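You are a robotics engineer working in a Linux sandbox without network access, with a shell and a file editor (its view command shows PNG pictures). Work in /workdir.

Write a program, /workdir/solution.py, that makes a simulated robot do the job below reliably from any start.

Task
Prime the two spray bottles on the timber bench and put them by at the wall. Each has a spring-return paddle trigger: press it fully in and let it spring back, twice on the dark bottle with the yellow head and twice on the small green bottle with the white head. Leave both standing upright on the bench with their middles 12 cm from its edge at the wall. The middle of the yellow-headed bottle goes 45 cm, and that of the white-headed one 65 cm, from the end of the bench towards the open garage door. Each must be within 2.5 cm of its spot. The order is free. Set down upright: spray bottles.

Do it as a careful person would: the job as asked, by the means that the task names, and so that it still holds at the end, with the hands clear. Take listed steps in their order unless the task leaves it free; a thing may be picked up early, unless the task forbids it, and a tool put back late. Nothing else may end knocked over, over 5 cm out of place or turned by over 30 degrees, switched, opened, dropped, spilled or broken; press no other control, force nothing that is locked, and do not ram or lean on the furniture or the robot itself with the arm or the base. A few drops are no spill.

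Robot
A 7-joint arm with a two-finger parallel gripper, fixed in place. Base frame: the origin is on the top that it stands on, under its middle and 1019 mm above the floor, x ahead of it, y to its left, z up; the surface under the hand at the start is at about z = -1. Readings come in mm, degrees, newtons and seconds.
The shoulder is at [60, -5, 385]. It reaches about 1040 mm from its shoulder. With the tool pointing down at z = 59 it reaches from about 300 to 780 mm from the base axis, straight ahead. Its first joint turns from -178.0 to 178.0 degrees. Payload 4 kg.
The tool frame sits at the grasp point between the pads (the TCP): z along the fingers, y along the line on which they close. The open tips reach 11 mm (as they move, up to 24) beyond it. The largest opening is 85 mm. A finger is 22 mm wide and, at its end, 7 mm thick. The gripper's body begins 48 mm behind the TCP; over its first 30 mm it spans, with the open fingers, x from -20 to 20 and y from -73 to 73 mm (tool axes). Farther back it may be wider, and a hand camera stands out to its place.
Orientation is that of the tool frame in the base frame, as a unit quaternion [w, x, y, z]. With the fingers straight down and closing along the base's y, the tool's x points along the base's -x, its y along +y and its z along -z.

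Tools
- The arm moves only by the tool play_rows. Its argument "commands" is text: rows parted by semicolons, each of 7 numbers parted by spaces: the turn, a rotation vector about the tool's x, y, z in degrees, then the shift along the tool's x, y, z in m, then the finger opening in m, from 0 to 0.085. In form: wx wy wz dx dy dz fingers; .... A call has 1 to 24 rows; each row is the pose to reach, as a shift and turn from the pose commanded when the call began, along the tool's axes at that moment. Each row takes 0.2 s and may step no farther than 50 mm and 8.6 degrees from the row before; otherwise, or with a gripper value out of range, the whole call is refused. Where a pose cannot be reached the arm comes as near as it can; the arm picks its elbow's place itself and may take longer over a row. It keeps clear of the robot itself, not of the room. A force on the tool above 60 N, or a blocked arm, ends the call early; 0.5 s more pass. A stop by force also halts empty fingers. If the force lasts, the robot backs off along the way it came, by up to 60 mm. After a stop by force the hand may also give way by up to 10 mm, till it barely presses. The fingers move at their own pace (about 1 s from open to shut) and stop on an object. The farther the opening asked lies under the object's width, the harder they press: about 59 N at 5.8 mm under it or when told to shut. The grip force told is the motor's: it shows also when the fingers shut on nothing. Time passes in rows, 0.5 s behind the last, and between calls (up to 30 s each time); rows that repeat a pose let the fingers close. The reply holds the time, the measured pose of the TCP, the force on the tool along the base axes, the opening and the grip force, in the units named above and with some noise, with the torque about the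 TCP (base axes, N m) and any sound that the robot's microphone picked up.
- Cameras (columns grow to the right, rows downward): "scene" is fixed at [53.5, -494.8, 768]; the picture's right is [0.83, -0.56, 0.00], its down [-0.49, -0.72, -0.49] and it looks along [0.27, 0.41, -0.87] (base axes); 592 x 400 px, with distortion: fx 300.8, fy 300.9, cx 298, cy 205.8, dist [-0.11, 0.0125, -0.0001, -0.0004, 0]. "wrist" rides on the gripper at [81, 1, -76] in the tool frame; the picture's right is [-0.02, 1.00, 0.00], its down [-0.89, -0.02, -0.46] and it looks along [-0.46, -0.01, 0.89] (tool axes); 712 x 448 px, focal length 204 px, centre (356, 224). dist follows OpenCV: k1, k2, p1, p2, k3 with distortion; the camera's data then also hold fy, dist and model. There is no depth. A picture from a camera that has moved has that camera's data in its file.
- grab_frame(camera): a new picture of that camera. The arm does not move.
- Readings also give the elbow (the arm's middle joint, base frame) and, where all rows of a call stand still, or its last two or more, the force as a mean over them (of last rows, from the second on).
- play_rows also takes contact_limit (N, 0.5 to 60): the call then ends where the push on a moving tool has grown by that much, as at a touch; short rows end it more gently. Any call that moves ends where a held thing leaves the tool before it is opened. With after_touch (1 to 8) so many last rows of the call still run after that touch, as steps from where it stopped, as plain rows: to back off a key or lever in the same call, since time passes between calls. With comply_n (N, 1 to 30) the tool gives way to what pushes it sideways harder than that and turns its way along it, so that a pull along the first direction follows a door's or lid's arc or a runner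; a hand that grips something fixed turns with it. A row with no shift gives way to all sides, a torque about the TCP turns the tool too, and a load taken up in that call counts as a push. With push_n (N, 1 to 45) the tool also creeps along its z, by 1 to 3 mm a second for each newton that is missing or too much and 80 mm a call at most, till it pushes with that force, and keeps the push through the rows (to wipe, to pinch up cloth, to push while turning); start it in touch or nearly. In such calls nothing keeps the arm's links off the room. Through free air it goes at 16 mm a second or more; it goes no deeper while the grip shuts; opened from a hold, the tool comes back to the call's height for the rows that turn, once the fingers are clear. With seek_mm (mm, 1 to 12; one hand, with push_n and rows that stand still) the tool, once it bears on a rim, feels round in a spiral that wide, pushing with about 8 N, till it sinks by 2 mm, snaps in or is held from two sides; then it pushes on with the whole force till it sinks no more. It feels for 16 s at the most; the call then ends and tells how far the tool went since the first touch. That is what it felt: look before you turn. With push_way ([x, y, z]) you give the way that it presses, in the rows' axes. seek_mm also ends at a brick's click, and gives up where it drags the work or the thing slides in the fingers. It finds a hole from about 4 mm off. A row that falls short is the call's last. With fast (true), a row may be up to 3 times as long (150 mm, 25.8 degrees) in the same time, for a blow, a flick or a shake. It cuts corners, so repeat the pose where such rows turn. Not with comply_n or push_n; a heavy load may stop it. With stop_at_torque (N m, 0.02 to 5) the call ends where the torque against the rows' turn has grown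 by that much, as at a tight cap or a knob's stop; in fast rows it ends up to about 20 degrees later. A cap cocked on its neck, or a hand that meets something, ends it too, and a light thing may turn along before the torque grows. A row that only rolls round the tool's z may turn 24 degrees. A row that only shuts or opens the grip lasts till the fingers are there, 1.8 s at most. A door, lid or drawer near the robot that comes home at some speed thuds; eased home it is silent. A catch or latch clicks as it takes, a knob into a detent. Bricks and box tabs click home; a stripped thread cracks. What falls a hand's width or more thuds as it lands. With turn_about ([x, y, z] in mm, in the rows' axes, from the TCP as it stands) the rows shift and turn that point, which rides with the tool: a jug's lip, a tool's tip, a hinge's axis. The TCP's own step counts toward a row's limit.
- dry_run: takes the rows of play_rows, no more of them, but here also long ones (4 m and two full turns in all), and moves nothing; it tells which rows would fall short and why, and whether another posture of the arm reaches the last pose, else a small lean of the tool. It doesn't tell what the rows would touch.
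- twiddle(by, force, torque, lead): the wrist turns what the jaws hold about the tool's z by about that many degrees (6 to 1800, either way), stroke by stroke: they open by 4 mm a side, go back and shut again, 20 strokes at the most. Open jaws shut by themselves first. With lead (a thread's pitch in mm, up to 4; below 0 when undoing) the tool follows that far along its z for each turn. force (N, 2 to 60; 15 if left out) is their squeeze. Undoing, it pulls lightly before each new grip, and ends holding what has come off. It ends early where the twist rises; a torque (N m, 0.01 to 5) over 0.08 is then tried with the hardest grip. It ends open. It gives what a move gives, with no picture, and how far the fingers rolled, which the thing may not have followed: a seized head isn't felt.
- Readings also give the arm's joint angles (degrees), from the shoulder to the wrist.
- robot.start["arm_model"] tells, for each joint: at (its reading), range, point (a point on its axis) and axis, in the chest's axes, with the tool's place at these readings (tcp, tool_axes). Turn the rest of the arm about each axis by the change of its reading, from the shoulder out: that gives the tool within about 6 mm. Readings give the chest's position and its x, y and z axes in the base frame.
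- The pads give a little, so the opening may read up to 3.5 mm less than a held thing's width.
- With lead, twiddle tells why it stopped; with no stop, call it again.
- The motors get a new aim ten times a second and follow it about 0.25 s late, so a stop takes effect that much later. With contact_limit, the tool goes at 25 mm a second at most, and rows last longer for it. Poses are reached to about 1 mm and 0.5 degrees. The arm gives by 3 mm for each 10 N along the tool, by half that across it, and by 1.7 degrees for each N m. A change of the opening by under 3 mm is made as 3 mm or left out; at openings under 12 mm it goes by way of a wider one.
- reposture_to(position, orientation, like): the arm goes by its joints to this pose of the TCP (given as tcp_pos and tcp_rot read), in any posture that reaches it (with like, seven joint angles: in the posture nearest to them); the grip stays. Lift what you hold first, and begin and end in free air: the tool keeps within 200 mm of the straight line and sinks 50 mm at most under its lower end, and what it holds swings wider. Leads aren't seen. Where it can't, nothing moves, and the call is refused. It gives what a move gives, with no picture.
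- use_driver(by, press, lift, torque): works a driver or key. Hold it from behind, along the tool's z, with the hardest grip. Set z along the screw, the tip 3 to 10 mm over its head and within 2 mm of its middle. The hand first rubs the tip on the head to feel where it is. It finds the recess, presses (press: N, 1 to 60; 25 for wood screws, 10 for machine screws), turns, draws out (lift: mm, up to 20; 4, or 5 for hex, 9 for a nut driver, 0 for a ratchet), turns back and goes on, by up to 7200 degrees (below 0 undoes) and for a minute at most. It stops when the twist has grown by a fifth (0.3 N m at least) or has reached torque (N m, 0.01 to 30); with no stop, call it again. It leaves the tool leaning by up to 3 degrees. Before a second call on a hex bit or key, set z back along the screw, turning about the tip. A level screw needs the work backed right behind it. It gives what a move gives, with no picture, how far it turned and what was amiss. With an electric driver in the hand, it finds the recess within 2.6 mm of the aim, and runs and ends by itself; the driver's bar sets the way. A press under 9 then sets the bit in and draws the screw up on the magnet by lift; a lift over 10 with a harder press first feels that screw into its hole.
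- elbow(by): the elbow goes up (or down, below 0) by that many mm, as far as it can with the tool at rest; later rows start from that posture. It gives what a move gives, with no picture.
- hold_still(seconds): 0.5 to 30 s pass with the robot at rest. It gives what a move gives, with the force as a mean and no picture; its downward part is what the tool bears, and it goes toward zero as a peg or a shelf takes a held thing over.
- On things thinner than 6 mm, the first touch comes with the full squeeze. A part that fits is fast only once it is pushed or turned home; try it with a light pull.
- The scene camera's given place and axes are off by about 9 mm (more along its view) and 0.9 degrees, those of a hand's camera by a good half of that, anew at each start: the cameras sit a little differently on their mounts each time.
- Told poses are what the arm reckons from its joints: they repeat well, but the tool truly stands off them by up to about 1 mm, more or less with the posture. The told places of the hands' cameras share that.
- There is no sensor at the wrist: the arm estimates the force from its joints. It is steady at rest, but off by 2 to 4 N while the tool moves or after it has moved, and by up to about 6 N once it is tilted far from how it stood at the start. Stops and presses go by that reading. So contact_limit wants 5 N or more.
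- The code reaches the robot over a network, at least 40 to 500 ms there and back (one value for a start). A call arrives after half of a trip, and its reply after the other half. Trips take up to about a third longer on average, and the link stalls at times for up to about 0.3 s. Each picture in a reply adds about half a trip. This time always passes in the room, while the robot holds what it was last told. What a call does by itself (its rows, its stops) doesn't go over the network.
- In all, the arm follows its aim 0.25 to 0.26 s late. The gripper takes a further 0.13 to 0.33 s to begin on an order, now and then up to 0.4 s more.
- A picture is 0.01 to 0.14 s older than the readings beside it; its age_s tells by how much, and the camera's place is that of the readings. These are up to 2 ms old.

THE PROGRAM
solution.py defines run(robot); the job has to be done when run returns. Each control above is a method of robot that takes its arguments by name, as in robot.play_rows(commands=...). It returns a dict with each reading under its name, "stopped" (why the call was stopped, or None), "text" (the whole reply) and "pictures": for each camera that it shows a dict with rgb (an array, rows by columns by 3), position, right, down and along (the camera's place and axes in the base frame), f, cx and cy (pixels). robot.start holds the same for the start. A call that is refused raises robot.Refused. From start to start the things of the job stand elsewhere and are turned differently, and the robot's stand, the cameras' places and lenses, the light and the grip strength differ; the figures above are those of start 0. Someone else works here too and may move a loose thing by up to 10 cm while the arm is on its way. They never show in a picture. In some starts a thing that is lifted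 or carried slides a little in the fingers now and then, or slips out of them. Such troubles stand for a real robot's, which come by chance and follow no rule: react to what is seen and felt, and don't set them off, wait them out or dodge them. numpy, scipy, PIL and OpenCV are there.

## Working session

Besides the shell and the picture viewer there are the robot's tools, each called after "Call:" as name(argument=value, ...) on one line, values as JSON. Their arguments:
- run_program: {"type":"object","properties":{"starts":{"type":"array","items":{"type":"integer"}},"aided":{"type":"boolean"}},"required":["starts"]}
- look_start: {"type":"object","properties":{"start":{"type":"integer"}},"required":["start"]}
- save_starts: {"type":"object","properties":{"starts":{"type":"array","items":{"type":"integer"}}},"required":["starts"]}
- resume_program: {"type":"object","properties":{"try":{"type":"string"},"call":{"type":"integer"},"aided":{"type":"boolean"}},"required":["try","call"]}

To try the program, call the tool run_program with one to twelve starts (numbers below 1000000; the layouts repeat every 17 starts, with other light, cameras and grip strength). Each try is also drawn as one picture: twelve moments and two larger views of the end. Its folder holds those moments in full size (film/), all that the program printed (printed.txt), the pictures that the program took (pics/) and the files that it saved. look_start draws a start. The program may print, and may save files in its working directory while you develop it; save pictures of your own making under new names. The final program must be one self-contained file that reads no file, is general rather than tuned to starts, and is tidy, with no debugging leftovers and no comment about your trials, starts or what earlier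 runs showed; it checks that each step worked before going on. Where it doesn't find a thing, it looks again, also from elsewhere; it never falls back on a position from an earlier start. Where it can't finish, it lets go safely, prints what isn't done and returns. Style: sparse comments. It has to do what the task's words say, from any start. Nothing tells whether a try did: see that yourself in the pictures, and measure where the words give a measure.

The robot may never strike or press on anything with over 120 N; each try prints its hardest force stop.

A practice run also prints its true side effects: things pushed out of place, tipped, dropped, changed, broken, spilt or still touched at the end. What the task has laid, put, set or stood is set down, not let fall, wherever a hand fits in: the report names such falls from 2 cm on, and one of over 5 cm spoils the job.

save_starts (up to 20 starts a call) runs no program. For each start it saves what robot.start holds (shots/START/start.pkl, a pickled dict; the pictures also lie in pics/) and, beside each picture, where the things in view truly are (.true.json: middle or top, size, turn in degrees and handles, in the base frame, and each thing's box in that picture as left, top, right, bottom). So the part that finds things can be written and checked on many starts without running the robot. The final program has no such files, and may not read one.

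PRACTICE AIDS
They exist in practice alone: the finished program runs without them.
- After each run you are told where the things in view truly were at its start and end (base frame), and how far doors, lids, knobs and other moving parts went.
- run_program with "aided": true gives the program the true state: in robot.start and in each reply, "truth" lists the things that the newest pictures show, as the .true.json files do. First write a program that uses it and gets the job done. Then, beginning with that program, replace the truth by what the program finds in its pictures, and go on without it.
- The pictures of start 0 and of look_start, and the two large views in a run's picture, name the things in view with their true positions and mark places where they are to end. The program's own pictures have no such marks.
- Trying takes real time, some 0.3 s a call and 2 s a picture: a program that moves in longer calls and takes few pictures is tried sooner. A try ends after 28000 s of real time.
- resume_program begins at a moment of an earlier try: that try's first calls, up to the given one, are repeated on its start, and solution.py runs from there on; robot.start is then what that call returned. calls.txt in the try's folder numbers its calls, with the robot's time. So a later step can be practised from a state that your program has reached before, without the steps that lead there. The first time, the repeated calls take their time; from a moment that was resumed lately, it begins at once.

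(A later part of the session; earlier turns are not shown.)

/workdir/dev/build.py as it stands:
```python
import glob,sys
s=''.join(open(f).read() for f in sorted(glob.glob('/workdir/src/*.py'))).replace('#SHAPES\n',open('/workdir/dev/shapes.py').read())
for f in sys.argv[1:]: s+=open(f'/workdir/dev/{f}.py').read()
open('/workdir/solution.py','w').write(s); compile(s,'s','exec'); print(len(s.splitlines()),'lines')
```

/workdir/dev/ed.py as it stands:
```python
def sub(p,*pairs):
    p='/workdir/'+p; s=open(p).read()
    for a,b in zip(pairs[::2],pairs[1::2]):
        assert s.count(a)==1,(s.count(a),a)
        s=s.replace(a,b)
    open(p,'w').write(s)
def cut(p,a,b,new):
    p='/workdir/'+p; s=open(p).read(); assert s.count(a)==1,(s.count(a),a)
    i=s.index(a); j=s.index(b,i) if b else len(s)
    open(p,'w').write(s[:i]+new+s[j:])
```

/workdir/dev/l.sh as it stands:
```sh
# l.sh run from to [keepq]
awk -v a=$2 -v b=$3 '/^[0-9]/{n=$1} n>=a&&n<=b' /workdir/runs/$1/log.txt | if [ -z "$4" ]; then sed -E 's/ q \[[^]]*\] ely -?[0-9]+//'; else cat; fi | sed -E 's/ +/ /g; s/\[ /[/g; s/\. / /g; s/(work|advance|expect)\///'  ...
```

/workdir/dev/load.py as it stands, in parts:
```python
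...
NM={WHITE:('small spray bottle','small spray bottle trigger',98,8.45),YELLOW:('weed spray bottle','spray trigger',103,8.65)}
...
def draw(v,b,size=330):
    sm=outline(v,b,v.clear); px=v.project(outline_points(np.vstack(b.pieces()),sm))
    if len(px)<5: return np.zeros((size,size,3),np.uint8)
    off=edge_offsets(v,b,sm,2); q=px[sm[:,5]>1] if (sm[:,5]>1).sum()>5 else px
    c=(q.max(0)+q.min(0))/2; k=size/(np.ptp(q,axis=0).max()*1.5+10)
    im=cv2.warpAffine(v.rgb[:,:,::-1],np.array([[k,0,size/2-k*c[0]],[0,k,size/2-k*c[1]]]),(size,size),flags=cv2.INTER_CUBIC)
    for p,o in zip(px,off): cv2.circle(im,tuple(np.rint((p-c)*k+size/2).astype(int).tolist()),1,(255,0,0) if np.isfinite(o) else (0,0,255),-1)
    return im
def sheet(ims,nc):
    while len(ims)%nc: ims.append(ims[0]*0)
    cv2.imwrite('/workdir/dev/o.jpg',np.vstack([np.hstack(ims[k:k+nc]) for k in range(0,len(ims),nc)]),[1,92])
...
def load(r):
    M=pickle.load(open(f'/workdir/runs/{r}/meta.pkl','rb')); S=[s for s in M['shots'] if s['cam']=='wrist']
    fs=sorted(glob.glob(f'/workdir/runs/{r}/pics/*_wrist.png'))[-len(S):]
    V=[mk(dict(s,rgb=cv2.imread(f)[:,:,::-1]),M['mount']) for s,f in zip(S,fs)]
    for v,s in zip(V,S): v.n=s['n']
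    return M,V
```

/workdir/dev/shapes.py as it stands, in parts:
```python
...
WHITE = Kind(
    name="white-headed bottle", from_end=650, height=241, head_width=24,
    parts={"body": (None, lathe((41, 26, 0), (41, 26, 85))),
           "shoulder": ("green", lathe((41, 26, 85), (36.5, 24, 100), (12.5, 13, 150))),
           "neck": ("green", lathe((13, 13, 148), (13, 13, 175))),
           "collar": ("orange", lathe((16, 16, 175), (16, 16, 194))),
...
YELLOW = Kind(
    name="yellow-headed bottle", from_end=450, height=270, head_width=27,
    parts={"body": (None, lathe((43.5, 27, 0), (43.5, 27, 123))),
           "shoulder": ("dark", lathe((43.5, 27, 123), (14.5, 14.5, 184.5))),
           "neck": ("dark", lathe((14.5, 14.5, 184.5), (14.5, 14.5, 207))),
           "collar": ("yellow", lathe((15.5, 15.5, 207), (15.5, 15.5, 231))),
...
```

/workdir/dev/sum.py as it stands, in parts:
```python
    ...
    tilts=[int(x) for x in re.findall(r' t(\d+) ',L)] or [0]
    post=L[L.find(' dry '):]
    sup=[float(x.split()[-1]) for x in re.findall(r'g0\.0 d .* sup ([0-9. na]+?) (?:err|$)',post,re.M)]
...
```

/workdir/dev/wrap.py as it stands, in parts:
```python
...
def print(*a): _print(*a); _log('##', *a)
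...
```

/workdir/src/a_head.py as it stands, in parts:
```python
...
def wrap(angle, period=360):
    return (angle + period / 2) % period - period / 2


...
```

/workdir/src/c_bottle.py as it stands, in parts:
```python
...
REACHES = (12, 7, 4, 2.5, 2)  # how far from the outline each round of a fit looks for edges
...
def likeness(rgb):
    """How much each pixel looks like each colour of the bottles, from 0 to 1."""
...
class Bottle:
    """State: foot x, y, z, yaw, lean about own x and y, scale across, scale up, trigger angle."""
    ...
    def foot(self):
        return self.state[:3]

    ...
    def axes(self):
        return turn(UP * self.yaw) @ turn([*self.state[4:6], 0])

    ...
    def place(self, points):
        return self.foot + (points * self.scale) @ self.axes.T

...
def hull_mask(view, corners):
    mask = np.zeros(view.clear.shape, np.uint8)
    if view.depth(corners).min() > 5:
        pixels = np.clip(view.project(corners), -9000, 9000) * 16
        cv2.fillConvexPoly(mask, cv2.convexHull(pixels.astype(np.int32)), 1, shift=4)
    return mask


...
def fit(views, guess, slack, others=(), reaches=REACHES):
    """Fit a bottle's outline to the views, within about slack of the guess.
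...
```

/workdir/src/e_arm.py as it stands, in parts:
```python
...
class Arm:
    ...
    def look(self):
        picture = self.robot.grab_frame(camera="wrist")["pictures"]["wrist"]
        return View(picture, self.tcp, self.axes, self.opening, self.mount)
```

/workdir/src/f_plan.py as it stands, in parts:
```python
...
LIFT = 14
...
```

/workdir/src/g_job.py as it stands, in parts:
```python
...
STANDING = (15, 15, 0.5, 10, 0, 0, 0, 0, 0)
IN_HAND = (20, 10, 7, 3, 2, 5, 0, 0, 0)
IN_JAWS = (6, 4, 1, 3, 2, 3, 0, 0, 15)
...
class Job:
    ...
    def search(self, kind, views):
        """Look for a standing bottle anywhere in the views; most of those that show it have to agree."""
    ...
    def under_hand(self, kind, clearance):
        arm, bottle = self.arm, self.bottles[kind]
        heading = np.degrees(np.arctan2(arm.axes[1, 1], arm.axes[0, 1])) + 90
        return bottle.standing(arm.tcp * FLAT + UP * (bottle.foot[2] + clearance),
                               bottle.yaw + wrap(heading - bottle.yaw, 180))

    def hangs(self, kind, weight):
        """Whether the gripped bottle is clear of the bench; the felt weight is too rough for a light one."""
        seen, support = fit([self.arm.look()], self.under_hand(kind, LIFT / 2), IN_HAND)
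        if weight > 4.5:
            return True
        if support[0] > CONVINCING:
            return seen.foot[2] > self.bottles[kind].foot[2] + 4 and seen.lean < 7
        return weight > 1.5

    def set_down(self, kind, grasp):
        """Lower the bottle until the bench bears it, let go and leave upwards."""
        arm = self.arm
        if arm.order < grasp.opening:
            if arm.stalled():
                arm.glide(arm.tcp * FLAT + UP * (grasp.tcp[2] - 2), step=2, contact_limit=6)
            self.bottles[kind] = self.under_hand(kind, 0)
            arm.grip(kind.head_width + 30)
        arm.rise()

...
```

```bash
cd /workdir && cat > dev/t25.py <<'E'
exec(open('/workdir/dev/load.py').read())
import os
ims=[]
for r in [os.path.basename(r) for a in sys.argv[1:] for r in sorted(glob.glob(f'/workdir/runs/{a}*'))]:
    M,V=load(r); last=None
    for v in V:
        if 'hangs' not in v.tag: continue
        kind=WHITE if likeness(v.smooth)['yellow'].mean()<0.01 else YELLOW
        if kind is not last: print(); print(r[-3:],kind.name[0],'p%.0f'%np.degrees(np.arctan2(-v.axes[2,2],v.axes[0,2])),end=': '); n=0
        last=kind; st=M['bottles'][kind.name[0]]; t=v.T[NM[kind][0]]; n+=1
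        cl=t['foot_top_z'][0]-M['T']['timber bench top']['top'][2]
        if n>3 and cl>10: continue
        yaw=wrap(np.degrees(np.arctan2(v.axes[1,1],v.axes[0,1]))+90,180)
        o=[]
        for c in (0,LIFT):
            b,s=fit([v],Bottle(kind,np.r_[v.tcp[:2],st[2]+c,yaw,0,0,st[6:8],0]),(20,10,3,3,2,5,0,0,0),reaches=(7,4,2.5,2)); o.append('%.0f/%.2f'%(b.foot[2]-st[2],s[0]))
        if n==2 and kind is YELLOW: ims.append(cv2.resize(draw(v,b,500),(330,330)))
        print('[%.0f]'%cl,*o,end='  ')
sheet(ims,4)
E
python3 dev/t25.py 020
```

```text
101 w p80: [15] 3/0.68 13/0.83  [14] 2/0.72 12/0.91  [14] 2/0.68 12/0.86  
101 y p66: [14] 0/0.57 14/0.83  [14] -0/0.65 14/0.88  [8] 1/0.89 13/0.90  [8] 2/0.90 13/0.88  [8] 1/0.87 13/0.86  [9] 2/0.91 13/0.90  
104 w p80: [14] 2/0.60 12/0.86  [14] 2/0.61 12/0.88  [14] 2/0.60 12/0.87  
104 y p80: [0] 0/nan 14/nan  [0] 0/nan 14/nan  [15] 1/0.63 14/0.88  
105 w p80: [0] 1/0.84 12/0.94  [14] 1/0.87 12/0.92  [15] 1/0.88 12/0.93  
105 y p61: [0] 1/0.67 14/0.62  [0] 1/0.82 14/0.82  [0] 1/0.89 14/1.00  
106 y p80: [0] 0/nan 14/nan  
106 w p80: [13] 2/0.53 12/0.85  [14] 1/0.55 13/0.88  [14] 1/0.61 13/0.84  
106 y p77: [0] 2/0.52 14/0.96  [15] 1/0.53 14/0.94  [15] 1/0.55 15/0.94  
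107 w p80: [13] 2/0.55 12/0.89  [13] 5/0.60 12/0.88  [13] 2/0.51 12/0.84  
107 y p66: [11] 1/0.69 14/0.78  [13] 2/0.60 14/0.88  [13] 1/0.61 14/0.86  
108 w p80: [15] 1/0.73 14/0.96  [15] 1/0.73 13/0.93  [14] 1/0.77 13/0.95  
108 y p61: [14] 1/nan 14/nan  [14] 1/nan 14/nan  [15] 1/nan 14/nan  
109 w p80: [14] 4/0.69 12/0.97  [14] 4/0.69 11/0.97  [13] 4/0.71 13/0.94  [-1] -1/0.88 14/0.42  
109 y p80: [13] -1/0.53 15/0.49  [12] -1/0.55 15/0.51  [12] -2/0.42 15/0.53  
110 w p80: [14] 3/0.73 12/0.96  [14] 4/0.75 12/0.94  [15] 3/0.72 12/0.96  
110 y p62: [13] 0/0.32 14/0.48  [13] 0/0.44 14/0.68  [13] 0/0.39 14/0.69  
```

View /workdir/dev/o.jpg

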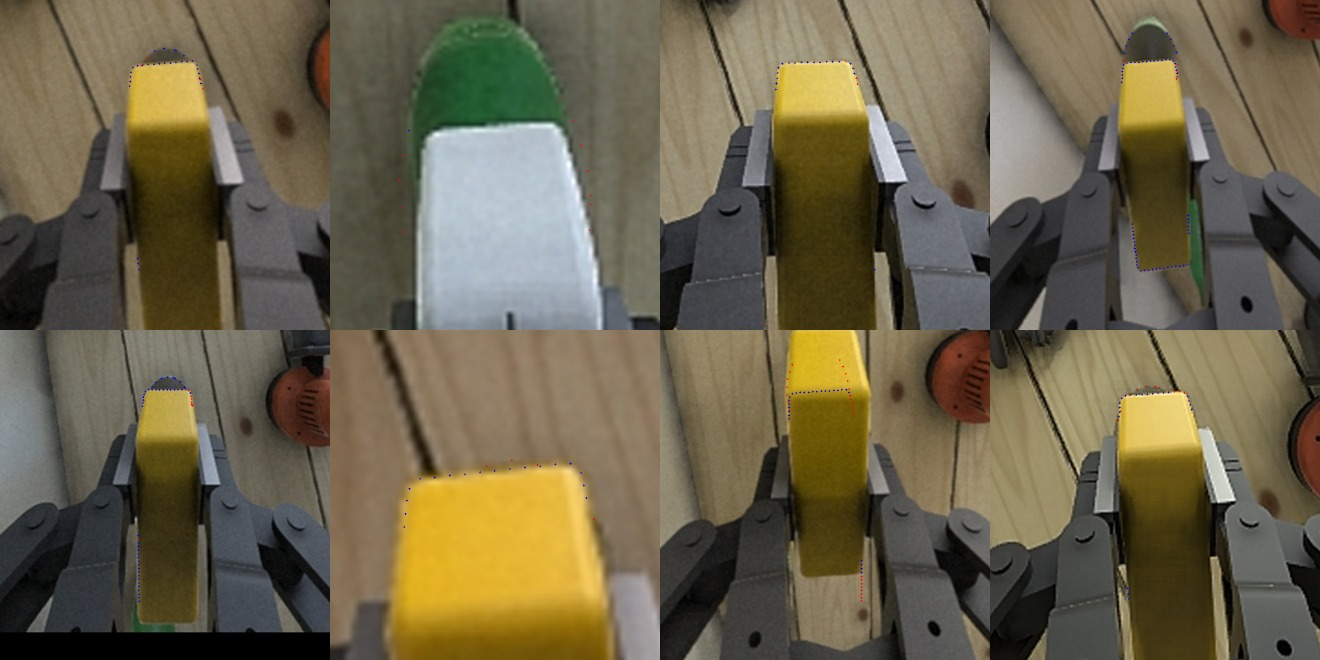

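```bash
cd /workdir && cat > dev/t25.py <<'E'
exec(open('/workdir/dev/load.py').read())
import os
for r in [os.path.basename(r) for a in sys.argv[1:] for r in sorted(glob.glob(f'/workdir/runs/{a}*'))]:
    M,V=load(r); ref=None
    for v in V:
        if 'hangs' not in v.tag: ref=None; continue
        if ref is None:
            kind=WHITE if v.tcp[0]<620 else YELLOW
            print(); print(r[-3:],kind.name[0],end=': '); st=M['bottles'][kind.name[0]]
            yaw=wrap(np.degrees(np.arctan2(v.axes[1,1],v.axes[0,1]))+90,180)
            b=Bottle(kind,np.r_[v.tcp[:2],st[2]+LIFT,yaw,0,0,st[6:8],0]); col=kind.parts['head'][0]
            m=hull_mask(v,b.place(kind.parts['head'][1])); ref=m*likeness(v.smooth)[col]; print(m.sum(),int(ref.sum()),end=' ')
        t=v.T[NM[kind][0]]; cl=t['foot_top_z'][0]-M['T']['timber bench top']['top'][2]
        print('[%.0f]%.2f'%(cl,np.minimum(ref,likeness(v.smooth)[col]).sum()/ref.sum()),end=' ')
E
python3 dev/t25.py 020
```

```text
101 w: 7483 3509 [15]1.00 [14]0.89 [14]0.89 [14]0.89 [14]0.81 [13]0.88 [13]0.83 
101 y: 7660 6592 [14]1.00 [14]0.99 [8]0.90 [8]0.90 [8]0.91 [9]0.91 
104 w: 5993 2801 [14]1.00 [14]0.99 [14]0.96 [14]0.99 [14]0.90 [14]0.88 [15]0.96 [15]0.87 [15]0.91 
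104 y: 6524 5875 [15]1.00 [14]0.99 [14]1.00 [14]0.99 [15]0.99 [15]0.99 
105 w: 9266 4147 [0]1.00 [14]0.85 [15]0.86 [14]0.83 [14]0.86 [15]0.89 [14]0.81 
105 y: 11190 7591 [0]1.00 [0]1.00 [0]0.99 [14]0.95 [15]0.99 [14]0.89 
106 w: 8714 4073 [14]1.00 [13]0.91 [14]0.92 [14]0.84 [14]0.89 [14]0.94 [15]0.78 
106 y: 7478 6629 [0]1.00 [15]0.99 [15]0.99 [15]0.96 [15]0.95 
107 w: 9235 3553 [13]1.00 [13]0.99 [13]0.99 [13]1.00 [13]0.99 [13]0.97 [13]0.91 [13]0.87 
107 y: 10015 7937 [11]1.00 [13]0.98 [13]0.97 [13]0.97 [13]0.88 
108 w: 5338 2647 [15]1.00 [15]0.98 [14]0.88 [14]0.89 [14]0.96 [14]0.86 [14]0.95 
108 y: 5583 4856 [14]1.00 [14]1.00 [15]1.00 [15]1.00 [15]0.99 [14]1.00 
109 w: 7852 3893 [14]1.00 [14]0.96 [13]0.96 [14]0.85 [14]0.95 [13]0.96 [-1]0.57 
109 w: 7878 3485 [14]1.00 [14]0.97 [14]0.99 [13]0.98 
109 y: 8286 7019 [13]1.00 [12]0.99 [12]1.00 [12]0.99 [13]0.99 
110 w: 6789 3269 [14]1.00 [14]0.92 [15]0.95 [14]0.90 [14]0.90 [14]0.80 [14]0.80 
110 y: 8036 5758 [13]1.00 [13]0.99 [13]0.99 [13]0.99 [13]0.98 [13]0.97 [13]0.97 
```

```bash
cd /workdir && python3 - <<'E'
exec(open('dev/ed.py').read())
cut('src/g_job.py','    def hangs(self','    def set_down(self','''    def hangs(self, kind, weight):
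        """Whether the gripped bottle is clear of the bench; a picture helps where the felt weight is small."""
        if weight > 4.5:
            return True
        views = [self.arm.look()]
        down, up = (fit(views, self.under_hand(kind, clearance), IN_HAND, reaches=REACHES[1:])[1][0]
                    for clearance in (0, LIFT))
        return up > down if abs(up - down) > 0.1 else weight > 2

''')
sub('src/g_job.py','IN_HAND = (20, 10, 7,','IN_HAND = (20, 10, 3,')
sub('dev/sum.py',"post=L[L.find(' dry '):]","post=re.sub(r'hangs.*\\n.*\\n.*\\n','\\n',L[L.find(' dry '):])")
E
python3 dev/build.py wrap
```

```text
1144 lines
```

Call:
run_program(starts=[109,111,112,113,114,115,116,117], aided=true)

```text
start 109: the program ran to its end; ended at 228 s after 126 calls; force stops 0; side effects: none; picture: runs/021_start109/film.png
truly, at the start (base frame, mm): spray trigger middle [648.0, 131.0, 211.0], turned to -0.0 degrees (shut 0.0, open 24.0); small spray bottle trigger middle [463.0, -68.0, 188.0], turned to -0.0 degrees (shut 0.0, open 20.0); weed spray bottle middle [682.0, 133.0, 130.0], turned 2.0 degrees; timber bench top top [333.0, 65.0, -5.0], turned 3.0 degrees; small spray bottle middle [494.0, -67.0, 115.0], turned 3.0 degrees
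truly, at the end (base frame, mm): spray trigger middle [533.0, 236.0, 211.0], turned to -0.0 degrees (shut 0.0, open 24.0); small spray bottle trigger middle [337.0, 222.0, 188.0], turned to -0.0 degrees (shut 0.0, open 20.0); weed spray bottle middle [567.0, 237.0, 130.0], turned 2.0 degrees; timber bench top top [333.0, 65.0, -5.0], turned 3.0 degrees; small spray bottle middle [367.0, 224.0, 115.0], turned 4.0 degrees
truly, parts that move: spray trigger turns from 0 (shut) to 24 (open) degrees: -0 at the start, -0 to 24 on the way, -0 at the end; small spray bottle trigger turns from 0 (shut) to 20 (open) degrees: -0 at the start, -0 to 20 on the way, -0 at the end; sander switch slides from 0 (shut) to 12 (open) mm: 0 at the start, 0 to 0 on the way, 0 at the end; sander pad turns from 0 (shut) to 360 (open) degrees: 0 at the start, 0 to 0 on the way, 0 at the end
Done: the white-headed bottle had 2 of 2 strokes and stands 2 mm from its spot.
Done: the yellow-headed bottle had 2 of 2 strokes and stands 2 mm from its spot.
calls 124 pics 36 cpu 13

start 111: the program ran to its end; ended at 199 s after 133 calls; force stops 0; side effects: none; picture: runs/021_start111/film.png
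truly, at the start (base frame, mm): spray trigger middle [758.0, 146.0, 212.0], turned to -0.0 degrees (shut 0.0, open 24.0); small spray bottle trigger middle [493.0, -21.0, 176.0], turned to -0.0 degrees (shut 0.0, open 20.0); weed spray bottle middle [792.0, 148.0, 131.0], turned 4.0 degrees; timber bench top top [408.0, 51.0, -3.0], turned 6.0 degrees; small spray bottle middle [522.0, -18.0, 108.0], turned 6.0 degrees; sander switch middle [699.0, -109.0, 117.0], slid to 0.0 (shut 0.0, open 12.0); orbital sander middle [756.0, -62.0, 75.0], turned -2.0 degrees; sander pad middle [708.0, -60.0, 3.0], turned to 0.0 degrees (shut 0.0, open 360.0)
truly, at the end (base frame, mm): spray trigger middle [605.0, 231.0, 212.0], turned to -0.0 degrees (shut 0.0, open 24.0); small spray bottle trigger middle [408.0, 204.0, 176.0], turned to -0.0 degrees (shut 0.0, open 20.0); weed spray bottle middle [638.0, 232.0, 131.0], turned 1.0 degrees; timber bench top top [408.0, 51.0, -3.0], turned 6.0 degrees; small spray bottle middle [437.0, 207.0, 108.0], turned 7.0 degrees
truly, parts that move: spray trigger turns from 0 (shut) to 24 (open) degrees: -0 at the start, -0 to 24 on the way, -0 at the end; small spray bottle trigger turns from 0 (shut) to 20 (open) degrees: -0 at the start, -0 to 20 on the way, -0 at the end; sander switch slides from 0 (shut) to 12 (open) mm: 0 at the start, 0 to 0 on the way, 0 at the end; sander pad turns from 0 (shut) to 360 (open) degrees: 0 at the start, 0 to 0 on the way, 0 at the end
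Done: the white-headed bottle had 2 of 2 strokes and stands 3 mm from its spot.
Done: the yellow-headed bottle had 2 of 2 strokes and stands 5 mm from its spot.
calls 131 pics 43 cpu 14

start 112: the program ran to its end; ended at 211 s after 124 calls; force stops 0; side effects: none; picture: runs/021_start112/film.png
truly, at the start (base frame, mm): spray trigger middle [688.0, 148.0, 202.0], turned to -0.0 degrees (shut 0.0, open 24.0); small spray bottle trigger middle [558.0, 39.0, 186.0], turned to -0.0 degrees (shut 0.0, open 20.0); weed spray bottle middle [720.0, 139.0, 123.0], turned -16.0 degrees; timber bench top top [414.0, 51.0, -8.0], turned 6.0 degrees; small spray bottle middle [589.0, 42.0, 113.0], turned 6.0 degrees; sander switch middle [705.0, -109.0, 112.0], slid to 0.0 (shut 0.0, open 12.0); orbital sander middle [762.0, -63.0, 70.0], turned -2.0 degrees; sander pad middle [713.0, -61.0, -1.0], turned to 0.0 degrees (shut 0.0, open 360.0)
truly, at the end (base frame, mm): spray trigger middle [610.0, 228.0, 202.0], turned to -0.0 degrees (shut 0.0, open 24.0); small spray bottle trigger middle [414.0, 200.0, 186.0], turned to -0.0 degrees (shut 0.0, open 20.0); weed spray bottle middle [643.0, 224.0, 123.0], turned -8.0 degrees; timber bench top top [414.0, 51.0, -8.0], turned 6.0 degrees; small spray bottle middle [444.0, 204.0, 113.0], turned 6.0 degrees; sander switch middle [705.0, -109.0, 112.0], slid to 0.0 (shut 0.0, open 12.0)
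truly, parts that move: spray trigger turns from 0 (shut) to 24 (open) degrees: -0 at the start, -0 to 24 on the way, -0 at the end; small spray bottle trigger turns from 0 (shut) to 20 (open) degrees: -0 at the start, -0 to 20 on the way, -0 at the end; sander switch slides from 0 (shut) to 12 (open) mm: 0 at the start, 0 to 0 on the way, 0 at the end; sander pad turns from 0 (shut) to 360 (open) degrees: 0 at the start, 0 to 0 on the way, 0 at the end
Done: the white-headed bottle had 2 of 2 strokes and stands 5 mm from its spot.
Done: the yellow-headed bottle had 2 of 2 strokes and stands 5 mm from its spot.
calls 122 pics 37 cpu 13

start 113: the program ran to its end; ended at 221 s after 128 calls; force stops 0; side effects: none; picture: runs/021_start113/film.png
truly, at the start (base frame, mm): spray trigger middle [798.0, 145.0, 199.0], turned to -0.0 degrees (shut 0.0, open 24.0); small spray bottle trigger middle [480.0, 72.0, 174.0], turned to -0.0 degrees (shut 0.0, open 20.0); weed spray bottle middle [830.0, 144.0, 121.0], turned -2.0 degrees; timber bench top top [384.0, 17.0, -10.0], turned 3.0 degrees; small spray bottle middle [511.0, 74.0, 105.0], turned 3.0 degrees; sander switch middle [667.0, -157.0, 110.0], slid to 0.0 (shut 0.0, open 12.0); orbital sander middle [726.0, -113.0, 68.0], turned -5.0 degrees
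truly, at the end (base frame, mm): spray trigger middle [578.0, 193.0, 199.0], turned to -0.0 degrees (shut 0.0, open 24.0); small spray bottle trigger middle [388.0, 180.0, 174.0], turned to -0.0 degrees (shut 0.0, open 20.0); weed spray bottle middle [610.0, 192.0, 121.0], turned -1.0 degrees; timber bench top top [384.0, 17.0, -10.0], turned 3.0 degrees; small spray bottle middle [419.0, 181.0, 105.0], turned 2.0 degrees
truly, parts that move: spray trigger turns from 0 (shut) to 24 (open) degrees: -0 at the start, -0 to 24 on the way, -0 at the end; small spray bottle trigger turns from 0 (shut) to 20 (open) degrees: -0 at the start, -0 to 20 on the way, -0 at the end; sander switch slides from 0 (shut) to 12 (open) mm: 0 at the start, 0 to 0 on the way, 0 at the end; sander pad turns from 0 (shut) to 360 (open) degrees: 0 at the start, 0 to 0 on the way, 0 at the end
Done: the white-headed bottle had 2 of 2 strokes and stands 3 mm from its spot.
Done: the yellow-headed bottle had 2 of 2 strokes and stands 9 mm from its spot.
calls 126 pics 40 cpu 21

start 114: the program ran to its end; ended at 215 s after 153 calls; force stops 0; side effects: none; picture: runs/021_start114/film.png
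truly, at the start (base frame, mm): spray trigger middle [777.0, 160.0, 212.0], turned to -0.0 degrees (shut 0.0, open 24.0); small spray bottle trigger middle [452.0, -77.0, 182.0], turned to -0.0 degrees (shut 0.0, open 20.0); weed spray bottle middle [807.0, 145.0, 130.0], turned -26.0 degrees; timber bench top top [433.0, 32.0, -6.0], turned 3.0 degrees; small spray bottle middle [484.0, -75.0, 111.0], turned 3.0 degrees; sander switch middle [717.0, -142.0, 114.0], slid to 0.0 (shut 0.0, open 12.0); orbital sander middle [775.0, -99.0, 72.0], turned -5.0 degrees; sander pad middle [727.0, -94.0, 0.0], turned to 0.0 degrees (shut 0.0, open 360.0)
truly, at the end (base frame, mm): spray trigger middle [633.0, 211.0, 212.0], turned to -0.0 degrees (shut 0.0, open 24.0); small spray bottle trigger middle [438.0, 190.0, 182.0], turned to -0.0 degrees (shut 0.0, open 20.0); weed spray bottle middle [665.0, 205.0, 130.0], turned -11.0 degrees; timber bench top top [433.0, 32.0, -6.0], turned 3.0 degrees; small spray bottle middle [470.0, 191.0, 111.0], turned 2.0 degrees
truly, parts that move: spray trigger turns from 0 (shut) to 24 (open) degrees: -0 at the start, -0 to 24 on the way, -0 at the end; small spray bottle trigger turns from 0 (shut) to 20 (open) degrees: -0 at the start, -0 to 20 on the way, -0 at the end; sander switch slides from 0 (shut) to 12 (open) mm: 0 at the start, 0 to 0 on the way, 0 at the end; sander pad turns from 0 (shut) to 360 (open) degrees: 0 at the start, 0 to 0 on the way, 0 at the end
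Setback: the white-headed bottle slipped.
Done: the white-headed bottle had 2 of 2 strokes and stands 2 mm from its spot.
Done: the yellow-headed bottle had 2 of 2 strokes and stands 4 mm from its spot.
calls 150 pics 49 cpu 16

start 115: the program ran to its end; ended at 206 s after 128 calls; force stops 0; side effects: none; picture: runs/021_start115/film.png
truly, at the start (base frame, mm): spray trigger middle [743.0, 285.0, 217.0], turned to -0.0 degrees (shut 0.0, open 24.0); small spray bottle trigger middle [365.0, 149.0, 181.0], turned to -0.0 degrees (shut 0.0, open 20.0); weed spray bottle middle [774.0, 284.0, 133.0], turned -3.0 degrees; timber bench top top [375.0, 60.0, -7.0], turned 0.0 degrees; small spray bottle middle [396.0, 149.0, 111.0], turned 0.0 degrees; sander switch middle [649.0, -128.0, 113.0], slid to 0.0 (shut 0.0, open 12.0); orbital sander middle [710.0, -87.0, 71.0], turned -8.0 degrees; sander pad middle [662.0, -80.0, 0.0], turned to 0.0 degrees (shut 0.0, open 360.0)
truly, at the end (base frame, mm): spray trigger middle [590.0, 224.0, 217.0], turned to -0.0 degrees (shut 0.0, open 24.0); small spray bottle trigger middle [389.0, 218.0, 181.0], turned to -0.0 degrees (shut 0.0, open 20.0); weed spray bottle middle [622.0, 221.0, 133.0], turned -6.0 degrees; timber bench top top [375.0, 60.0, -7.0], turned 0.0 degrees; small spray bottle middle [421.0, 218.0, 111.0], turned 0.0 degrees
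truly, parts that move: spray trigger turns from 0 (shut) to 24 (open) degrees: -0 at the start, -0 to 24 on the way, -0 at the end; small spray bottle trigger turns from 0 (shut) to 20 (open) degrees: -0 at the start, -0 to 20 on the way, -0 at the end; sander switch slides from 0 (shut) to 12 (open) mm: 0 at the start, 0 to 0 on the way, 0 at the end; sander pad turns from 0 (shut) to 360 (open) degrees: 0 at the start, 0 to 0 on the way, 0 at the end
Done: the white-headed bottle had 2 of 2 strokes and stands 3 mm from its spot.
Done: the yellow-headed bottle had 2 of 2 strokes and stands 6 mm from its spot.
calls 126 pics 42 cpu 12

start 116: the program ran to its end; ended at 187 s after 134 calls; force stops 0; side effects: none; picture: runs/021_start116/film.png
truly, at the start (base frame, mm): spray trigger middle [714.0, 259.0, 208.0], turned to -0.0 degrees (shut 0.0, open 24.0); small spray bottle trigger middle [422.0, -15.0, 163.0], turned to -0.0 degrees (shut 0.0, open 20.0); weed spray bottle middle [746.0, 247.0, 128.0], turned -21.0 degrees; timber bench top top [360.0, 23.0, -7.0], turned 6.0 degrees; small spray bottle middle [453.0, -11.0, 99.0], turned 6.0 degrees; sander switch middle [654.0, -133.0, 113.0], slid to 0.0 (shut 0.0, open 12.0); orbital sander middle [710.0, -86.0, 71.0], turned -2.0 degrees; sander pad middle [661.0, -84.0, 0.0], turned to 0.0 degrees (shut 0.0, open 360.0); insulating tape middle [890.0, -133.0, 3.0], turned 46.0 degrees
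truly, at the end (base frame, mm): spray trigger middle [548.0, 212.0, 208.0], turned to -0.0 degrees (shut 0.0, open 24.0); small spray bottle trigger middle [355.0, 180.0, 163.0], turned to -0.0 degrees (shut 0.0, open 20.0); weed spray bottle middle [582.0, 208.0, 128.0], turned -6.0 degrees; timber bench top top [360.0, 23.0, -7.0], turned 6.0 degrees; small spray bottle middle [385.0, 184.0, 99.0], turned 6.0 degrees
truly, parts that move: spray trigger turns from 0 (shut) to 24 (open) degrees: -0 at the start, -0 to 24 on the way, -0 at the end; small spray bottle trigger turns from 0 (shut) to 20 (open) degrees: -0 at the start, -0 to 20 on the way, -0 at the end; sander switch slides from 0 (shut) to 12 (open) mm: 0 at the start, 0 to 0 on the way, 0 at the end; sander pad turns from 0 (shut) to 360 (open) degrees: 0 at the start, 0 to 0 on the way, 0 at the end
Done: the white-headed bottle had 2 of 2 strokes and stands 1 mm from its spot.
Done: the yellow-headed bottle had 2 of 2 strokes and stands 3 mm from its spot.
calls 132 pics 45 cpu 14

start 117: the program ran to its end; ended at 181 s after 123 calls; force stops 0; side effects: none; picture: runs/021_start117/film.png
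truly, at the start (base frame, mm): spray trigger middle [762.0, 275.0, 203.0], turned to -0.0 degrees (shut 0.0, open 24.0); small spray bottle trigger middle [204.0, 180.0, 180.0], turned to -0.0 degrees (shut 0.0, open 20.0); weed spray bottle middle [792.0, 262.0, 125.0], turned -25.0 degrees; timber bench top top [358.0, 60.0, -4.0], turned 0.0 degrees; small spray bottle middle [236.0, 180.0, 111.0], turned 0.0 degrees; sander switch middle [633.0, -127.0, 116.0], slid to 0.0 (shut 0.0, open 12.0); orbital sander middle [694.0, -86.0, 74.0], turned -8.0 degrees; sander pad middle [646.0, -79.0, 2.0], turned to 0.0 degrees (shut 0.0, open 360.0)
truly, at the end (base frame, mm): spray trigger middle [569.0, 230.0, 203.0], turned to -0.0 degrees (shut 0.0, open 24.0); small spray bottle trigger middle [369.0, 217.0, 180.0], turned to -0.0 degrees (shut 0.0, open 20.0); weed spray bottle middle [601.0, 221.0, 125.0], turned -15.0 degrees; timber bench top top [358.0, 60.0, -4.0], turned 0.0 degrees; small spray bottle middle [401.0, 218.0, 111.0], turned 1.0 degrees
truly, parts that move: spray trigger turns from 0 (shut) to 24 (open) degrees: -0 at the start, -0 to 24 on the way, -0 at the end; small spray bottle trigger turns from 0 (shut) to 20 (open) degrees: -0 at the start, -0 to 20 on the way, -0 at the end; sander switch slides from 0 (shut) to 12 (open) mm: 0 at the start, 0 to 0 on the way, 0 at the end; sander pad turns from 0 (shut) to 360 (open) degrees: 0 at the start, 0 to 0 on the way, 0 at the end
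Done: the white-headed bottle had 2 of 2 strokes and stands 1 mm from its spot.
Done: the yellow-headed bottle had 2 of 2 strokes and stands 2 mm from its spot.
calls 121 pics 35 cpu 12
```

```bash
cd /workdir && python3 dev/sum.py 021; cat > dev/st.py <<'E'
import re,sys,glob,pickle
# per stroke: true trigger angle at the pressed picture, squeeze, tilt
for r in sorted(sum((glob.glob(f'/workdir/runs/{a}*') for a in sys.argv[1:]),[])):
    M=pickle.load(open(r+'/meta.pkl','rb')); L=open(r+'/log.txt').read(); s=r[-12:]
    for p in M['shots']:
        if p['tag'].endswith('stroke') and p['opening']<60:
            a=p['T']['spray trigger']['now']; b=p['T']['small spray bottle trigger']['now']
            m=re.search(r'^%d \d+s .*op (\S+)/(\S+) (\d+)N.*\n.*\n.* g(-?[\d.]+) d'%(p['n']-1),L,re.M)
            s+=f" | {max(a,b):.1f} v{m[4]} {float(m[2])-float(m[1])-5:+.1f} {m[3]}N"
    print(s)
E
python3 dev/st.py 020 021; ALL=1 python3 dev/h.py 021_start114 | cut -c1-250
```

```text
021_start109 B(-3,-2,2,-0.1) [-3 -3] [-3  0] tilt1 sup0.78 err[2 2 2 1] q357 [ 33  80 102] ely126 20N carries2 setb0
021_start111 B(-0,-5,1,-0.5) [-1 -8] [ 1 -2] tilt0 sup0.73 err[1 1 2 1] q357 [19 65 98] ely116 82N carries2 setb0
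021_start112 B(-2,-9,4,-0.5) [  0 -11] [  0 -10] tilt1 sup0.70 err[2 1 2 1] q357 [40 70 97] ely125 76N carries2 setb0
021_start113 B(1,0,-0,-0.1) [-2  2] [-11   4] tilt4 sup0.75 err[1 2 2 1] q357 [42 81 89] ely171 33N carries2 setb0
021_start114 B(1,-2,-2,-0.1) [ 0 -3] [-5  1] tilt4 sup0.17 err[ 4 18  4  4] q357 [36 71 95] ely143 53N carries3 setb1
021_start115 B(0,-4,2,0.0) [ 1 -2] [2 1] tilt1 sup0.71 err[2 1 1 2] q357 [ 93 162  92] ely129 25N carries2 setb0
021_start116 B(1,-2,0,0.5) [-2 -3] [-4 -1] tilt1 sup0.68 err[1 2 2 1] q357 [50 91 93] ely148 49N carries2 setb0
021_start117 B(1,-1,1,-0.1) [-2 -2] [-2  2] tilt1 sup0.81 err[2 1 1 1] q357 [46 99 96] ely222 57N carries2 setb0
020_start101 | 20.0 v17.8 +0.1 28N | 20.0 v18.0 -0.3 29N | 24.0 v26.2 +0.0 28N | 24.0 v26.2 +0.0 30N
020_start104 | 20.0 v18.9 -0.1 25N | 20.0 v18.9 +0.3 31N | 24.0 v25.4 +0.1 33N | 24.0 v25.2 +0.1 30N
020_start105 | 20.0 v19.3 +0.2 32N | 20.0 v19.3 +0.6 32N | 24.0 v26.3 -0.1 27N | 24.0 v-25.0 +0.3 27N
020_start106 | 20.0 v17.3 +0.6 21N | 20.0 v17.3 +0.6 21N | 24.0 v25.1 +0.3 22N | 24.0 v25.1 +0.3 22N
020_start107 | 20.0 v16.9 +0.3 16N | 20.0 v16.8 +0.6 16N | 24.0 v26.3 +0.6 16N | 23.9 v26.3 +0.6 17N
020_start108 | 20.0 v18.0 +0.0 45N | 20.0 v18.1 +0.0 38N | 24.0 v2.4 -0.3 34N | 24.0 v2.4 -0.3 38N
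020_start109 | 20.0 v19.7 +0.6 19N | 20.0 v19.7 +0.6 20N
020_start110 | 20.0 v17.7 -0.9 42N | 20.0 v17.7 -0.3 42N | 24.0 v25.3 +0.0 52N | 24.0 v25.1 +0.5 50N
021_start109 | 20.0 v19.6 +0.3 19N | 20.0 v19.5 +0.3 19N | 24.0 v24.7 -0.1 20N | 24.0 v24.7 -0.1 20N
021_start111 | 20.0 v19.4 +0.3 55N | 20.0 v19.5 +0.7 51N | 24.0 v24.9 +0.0 53N | 24.0 v24.9 +0.0 57N
021_start112 | 20.0 v19.1 +1.1 46N | 20.0 v19.3 +0.6 52N | 24.0 v24.6 -0.1 44N | 24.0 v24.5 -0.1 44N
021_start113 | 20.0 v18.9 +0.6 25N | 20.0 v19.1 +0.6 25N | 24.0 v26.0 -0.1 19N | 24.0 v25.4 -0.3 19N
021_start114 | 20.0 v19.0 +0.7 36N | 20.0 v19.0 +0.7 36N | 24.0 v25.4 +1.1 36N | 24.0 v25.3 +1.1 36N
021_start115 | 20.0 v18.5 +0.1 21N | 20.0 v18.5 -0.3 22N | 24.0 v27.2 +0.0 20N | 24.0 v27.2 +0.4 20N
021_start116 | 20.0 v17.8 +0.4 30N | 20.0 v17.8 +0.7 36N | 24.0 v24.8 +0.6 29N | 24.0 v24.8 +0.6 29N
021_start117 | 20.0 v17.3 +0.5 46N | 20.0 v17.6 +0.5 45N | 24.0 v24.5 +0.4 50N | 24.0 v24.4 +0.7 44N
_start114 s 24 0.7(z0) 0.7/24.8(z0) -4.0(z13) -4.6(z13) -2.7(z13) -3.6(z13) -2.9(z13) -4.2(z13) 3.8/25.7(z-1 t4) 1.4(z-1 t4) -0.9/54.0(z0) headed bottle slipped.
_start114 s 53 1.5(z0) 1.5/24.8(z0) -3.7(z14) -4.2(z13) -3.4(z14) -1.6(z0) 1.0/54.3(z0) 
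_start114 w 70 0.7(z0) 0.8/25.7(z0) -3.2(z13) -3.5(z13) -4.1(z14) -3.2(z13) -3.7(z14) 0.4(z0) -0.4/56.7(z0) 
```

```bash
cd /workdir && sh dev/l.sh 021_start113 98 124 | grep -v " g[1-9].*sup\| g-[0-9.]* d" | cut -c1-190 | sed 's/s\[[^]]*\] y[-0-9]* t0 z[-0-9]* g-0//'; grep -E "q \[[^]]*(1[3-9][0-9])" runs/021_start115/log.txt | cut -c1-120 | head -8
```

```text
98 175s prime [611 137 177] F [0.8 -0.7 1 ] op 85.0/85.1 0N  w[621 190 121] y-2 t0 z-10 g-0 
 fit w [629.1 189.9 -10.2 -2.7 0 0 ] 0.954 0.969 g0.0 d [-0.1 0.8 0.6] sup 0.89 1.00 1.00 err [-0.2 0.3 -0.3 -0.7 0.2 0.3]
100 178s prime [613 185 176] F [-0.6 -1.2 0.5] op 85.0/85.1 0N  w[621 190 121] y-2 t0 z-10 g-0 
 fit w [629 190.4 -9.8 -3 0 0 ] 0.954 0.969 g0.0 d [-0.1 0.5 0.4] sup 0.91 1.00 1.00 1.00 err [-0.3 0.8 0.1 -1 0.2 0.3]
102 179s prime/stroke [612 185 177] F [0.3 0.4 1.1] op 85.0/85.1 0N  w[621 190 121] y-2 t0 z-10 g-0 
103 181s prime/stroke [612 185 177] F [0.4 0.4 1.1] op 70.5/70.4 0N  w[621 190 121] y-2 t0 z-10 g-0 
104 182s prime/stroke [613 186 177] F [1.4 0 0.3] op 70.5/70.4 0N  w[621 190 121] y-2 t0 z-10 g-0 
105 186s prime/stroke [622 181 177] F [0.3 0.1 4.1] op 39.0/43.9 19N  w[616 191 124] y-2 t4 z-11 g24 
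107 191s prime/stroke [612 186 177] F [-0.6 0.1 0.5] op 70.5/70.8 0N  w[616 190 122] y-3 t2 z-10 g-0 
108 192s prime/stroke [613 186 177] F [0 -0.5 1.3] op 70.5/70.8 0N  w[617 191 122] y-3 t3 z-10 g-0 
109 194s prime/stroke [613 186 177] F [0 -0.4 1.6] op 85.0/85.1 0N  w[612 191 121] y-1 t1 z-10 g-0 
 fit w [620 191.5 -9.5 -1.2 0 0 ] 0.954 0.969 g0.0 d [-9 1.1 0.3] sup 1.00 err [-0.3 0.7 0.4 -0.2 0.2 0.3]
 fit w [619 192.2 -9.5 -1.3 0.2 0.3] 0.954 0.969 g0.8 d [0.1 -0.2 0 ] sup 1.00 err [-0.7 0.9 0.4 -0.3 0.2 0.3]
 fit w [619 192.1 -9.5 -1.2 0.2 0.3] 0.954 0.969 g0.9 d [0.1 -0.2 0 ] sup 1.00 err [-0.7 0.9 0.5 -0.2 0.2 0.3]
111 195s prime/stroke [604 186 178] F [1.2 0.3 -0.3] op 85.0/85.1 0N  w[611 192 121] y-1 t0 z-10 g-0 
112 197s prime/stroke [604 187 178] F [1 0.5 -0.3] op 70.5/70.4 0N  w[611 192 121] y-1 t0 z-10 g-0 
113 198s prime/stroke [604 186 177] F [0.6 0 0.7] op 70.5/70.4 0N  w[611 192 121] y-1 t0 z-10 g-0 
114 202s prime/stroke [611 183 178] F [-3.1 -1 5.1] op 39.0/43.7 19N  w[610 193 121] y-1 t0 z-10 g24 
116 207s prime/stroke [603 187 178] F [1.4 0.4 0.7] op 70.5/70.4 0N  w[610 192 121] y-1 t0 z-10 g-0 
117 208s prime/stroke [604 186 178] F [0 0.1 0.8] op 70.5/70.4 0N  w[610 192 121] y-1 t0 z-10 g-0 
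118 210s prime/stroke [604 186 178] F [0 0 0.8] op 85.0/85.1 0N  w[610 192 121] y-1 t0 z-10 g-0 
 fit w [618.4 193.7 -9.3 -1.7 0 0 ] 0.954 0.969 g0.0 d [-1.6 2.2 0.2] sup 1.00 err [0.2 1.9 0.6 -0.7 0.2 0.3]
 fit w [618.5 193.7 -9.2 -1.5 -0 -0 ] 0.954 0.969 g0.4 d [-0.1 0.1 0.1] sup 1.00 err [0.1 1.9 0.7 -0.5 0.2 0.3]
 fit w [618.5 193.6 -9.2 -1.5 -0 -0 ] 0.954 0.969 g0.4 d [-0.1 0.1 0.1] sup 1.00 err [0.1 1.9 0.7 -0.5 0.2 0.3]
 fit w [618.5 193.6 -9.2 -1.4 -0 -0 ] 0.954 0.969 g0.5 d [-0.1 0.1 0.1] sup 1.00 err [0.1 1.9 0.7 -0.4 0.2 0.3]
120 212s prime/back_off [603 186 178] F [0.4 -0.3 1.5] op 85.0/85.1 0N  w[610 192 121] y-1 t0 z-10 g-0 
121 214s prime/back_off [599 99 177] F [0 -0.6 0.5] op 85.0/85.1 0N  w[610 192 121] y-1 t0 z-10 g-0 
122 217s prime/back_off [598 80 400] F [0.6 -0.8 0.9] op 85.0/85.1 0N  w[610 192 121] y-1 t0 z-10 g-0 
123 218s locate [622 124 399] F [0.1 -0.6 2.1] op 85.0/85.1 0N  w[610 192 121] y-1 t0 z-10 g-0 
 fit w [619.5 192 -9.3 -1.1 0 0 ] 0.954 0.969 g0.0 d [1.1 -1.7 -0.1] sup 0.95 err [1.3 0.2 0.5 -0.1 0.2 0.3]
1 1s work/survey [494 -65 400] q [  24   22   48   87  -17   79 -155] ely 60 F [ 0.6  0.9 -1.3] op 85.0/85.2 0N  s[396 1
2 3s work/survey [520   2 399] q [  30   25   47   82  -18   80 -163] ely 86 F [ 0.6 -0.4 -1. ] op 85.0/85.2 0N  s[396 1
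61 101s work/locate [626 146 400] q [  -7   44  -41   53 -162  -88   65] ely -43 F [ 0.8  0.7 -0.8] op 57.0/56.8 0N  s[4
63 103s work/prime [414 104 399] q [ -57   37  -93  101 -158  -70   51] ely -216 F [1.  2.5 0.2] op 85.0/85.2 0N  s[419 
65 107s work/prime [413 124 157] q [ -72  107  -75  111 -145  -46   86] ely -387 F [0.1 3.2 0.2] op 85.0/85.2 0N  s[419 
67 109s work/prime [414 165 156] q [ -66  106  -74  113 -144  -39   83] ely -374 F [-1.3  1.9 -0.4] op 85.0/85.2 0N  s[4
69 111s work/prime [414 214 157] q [ -60  106  -73  116 -141  -30   80] ely -355 F [0.2 1.  1.1] op 85.0/85.2 0N  s[419 
71 113s prime/stroke [415 213 157] q [ -60  106  -73  116 -141  -30   79] ely -356 F [0.3 1.4 1. ] op 85.0/85.2 0N  s[41
```

```bash
cd /workdir && sh dev/l.sh 021_start115 1 64 q | grep -v " fit " | sed -E 's/ F \[.*N / /; s/ s\[.*g-?0 / /' | cut -c1-130 | awk 'NR>14'
```

```text
20 38s carry [406 149 401] q [42 4 16 105 4 63 -27] ely 15 
22 40s carry [406 148 273] q [42 14 19 120 0 38 -24] ely 65 
24 43s carry [405 150 218] q [40 21 17 125 -3 26 -22] ely 92 
26 46s carry/haul [405 150 218] q [40 20 17 125 -3 26 -22] ely 92 
27 47s carry/haul [406 148 232] q [40 18 17 124 -3 29 -22] ely 82 
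28 49s carry/haul [416 182 232] q [44 21 17 120 -3 31 -26] ely 102 
29 50s carry/haul [427 216 233] q [47 24 16 115 -3 34 -30] ely 121 
30 53s carry/set_down [428 216 218] q [46 26 16 116 -4 31 -29] ely 127 
31 55s carry/set_down [428 216 216] q [46 26 16 116 -4 31 -30] ely 129 
32 57s carry/set_down [428 216 401] q [49 11 18 97 2 64 -33] ely 57 
33 60s locate [428 145 400] q [43 12 36 98 -18 72 -92] ely 55 
 elbow: time: 61.6 tcp_pos: [427.6, 145.1, 399.6] tcp_rot: [-0.061, 0.707, -0.701, -0.061] wrist_force: [-0.6, 3.2, -0.7] moment: 
35 62s carry [428 145 400] q [43 12 36 98 -17 72 -92] ely 55 
35 dry every row is in reach
36 67s carry [785 283 400] q [4 40 -21 73 -11 22 32] ely 11 
 elbow: time: 68.3 tcp_pos: [784.6, 283.4, 400.5] tcp_rot: [-0.133, 0.859, 0.29, 0.401] wrist_force: [0.3, 1.4, -0.2] moment: [-0.
37 68s carry [785 283 400] q [10 39 -9 73 -30 24 45] ely 40 
39 70s carry [784 283 319] q [4 45 -18 79 -31 13 54] ely 16 
41 74s carry [784 284 264] q [1 51 -24 81 -30 5 57] ely 2 
43 77s carry/haul [783 284 263] q [1 51 -25 82 -30 4 57] ely -1 
44 78s carry/haul [783 285 278] q [2 50 -24 81 -30 6 56] ely 3 
46 80s carry/haul [757 273 277] q [4 46 -22 90 -33 -3 52] ely 14 
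48 82s carry/haul [731 262 278] q [6 42 -21 97 -44 -11 55] ely 26 
50 84s carry/haul [705 250 277] q [11 39 -18 103 -48 -18 50] ely 46 
52 86s carry/haul [679 238 277] q [16 37 -15 108 -55 -24 48] ely 65 
54 88s carry/haul [653 227 277] q [21 35 -13 111 -63 -30 46] ely 81 
56 90s carry/haul [626 216 277] q [25 34 -12 114 -71 -35 45] ely 94 
58 93s carry/set_down [626 218 262] q [26 36 -13 114 -68 -37 42] ely 100 
59 95s carry/set_down [626 218 262] q [26 36 -13 114 -68 -37 42] ely 100 
60 97s carry/set_down [626 217 399] q [24 21 -14 105 -104 -34 83] ely 55 
61 101s locate [626 146 400] q [-7 44 -41 53 -162 -88 65] ely -43 
63 103s prime [414 104 399] q [-57 37 -93 101 -158 -70 51] ely -216 
```

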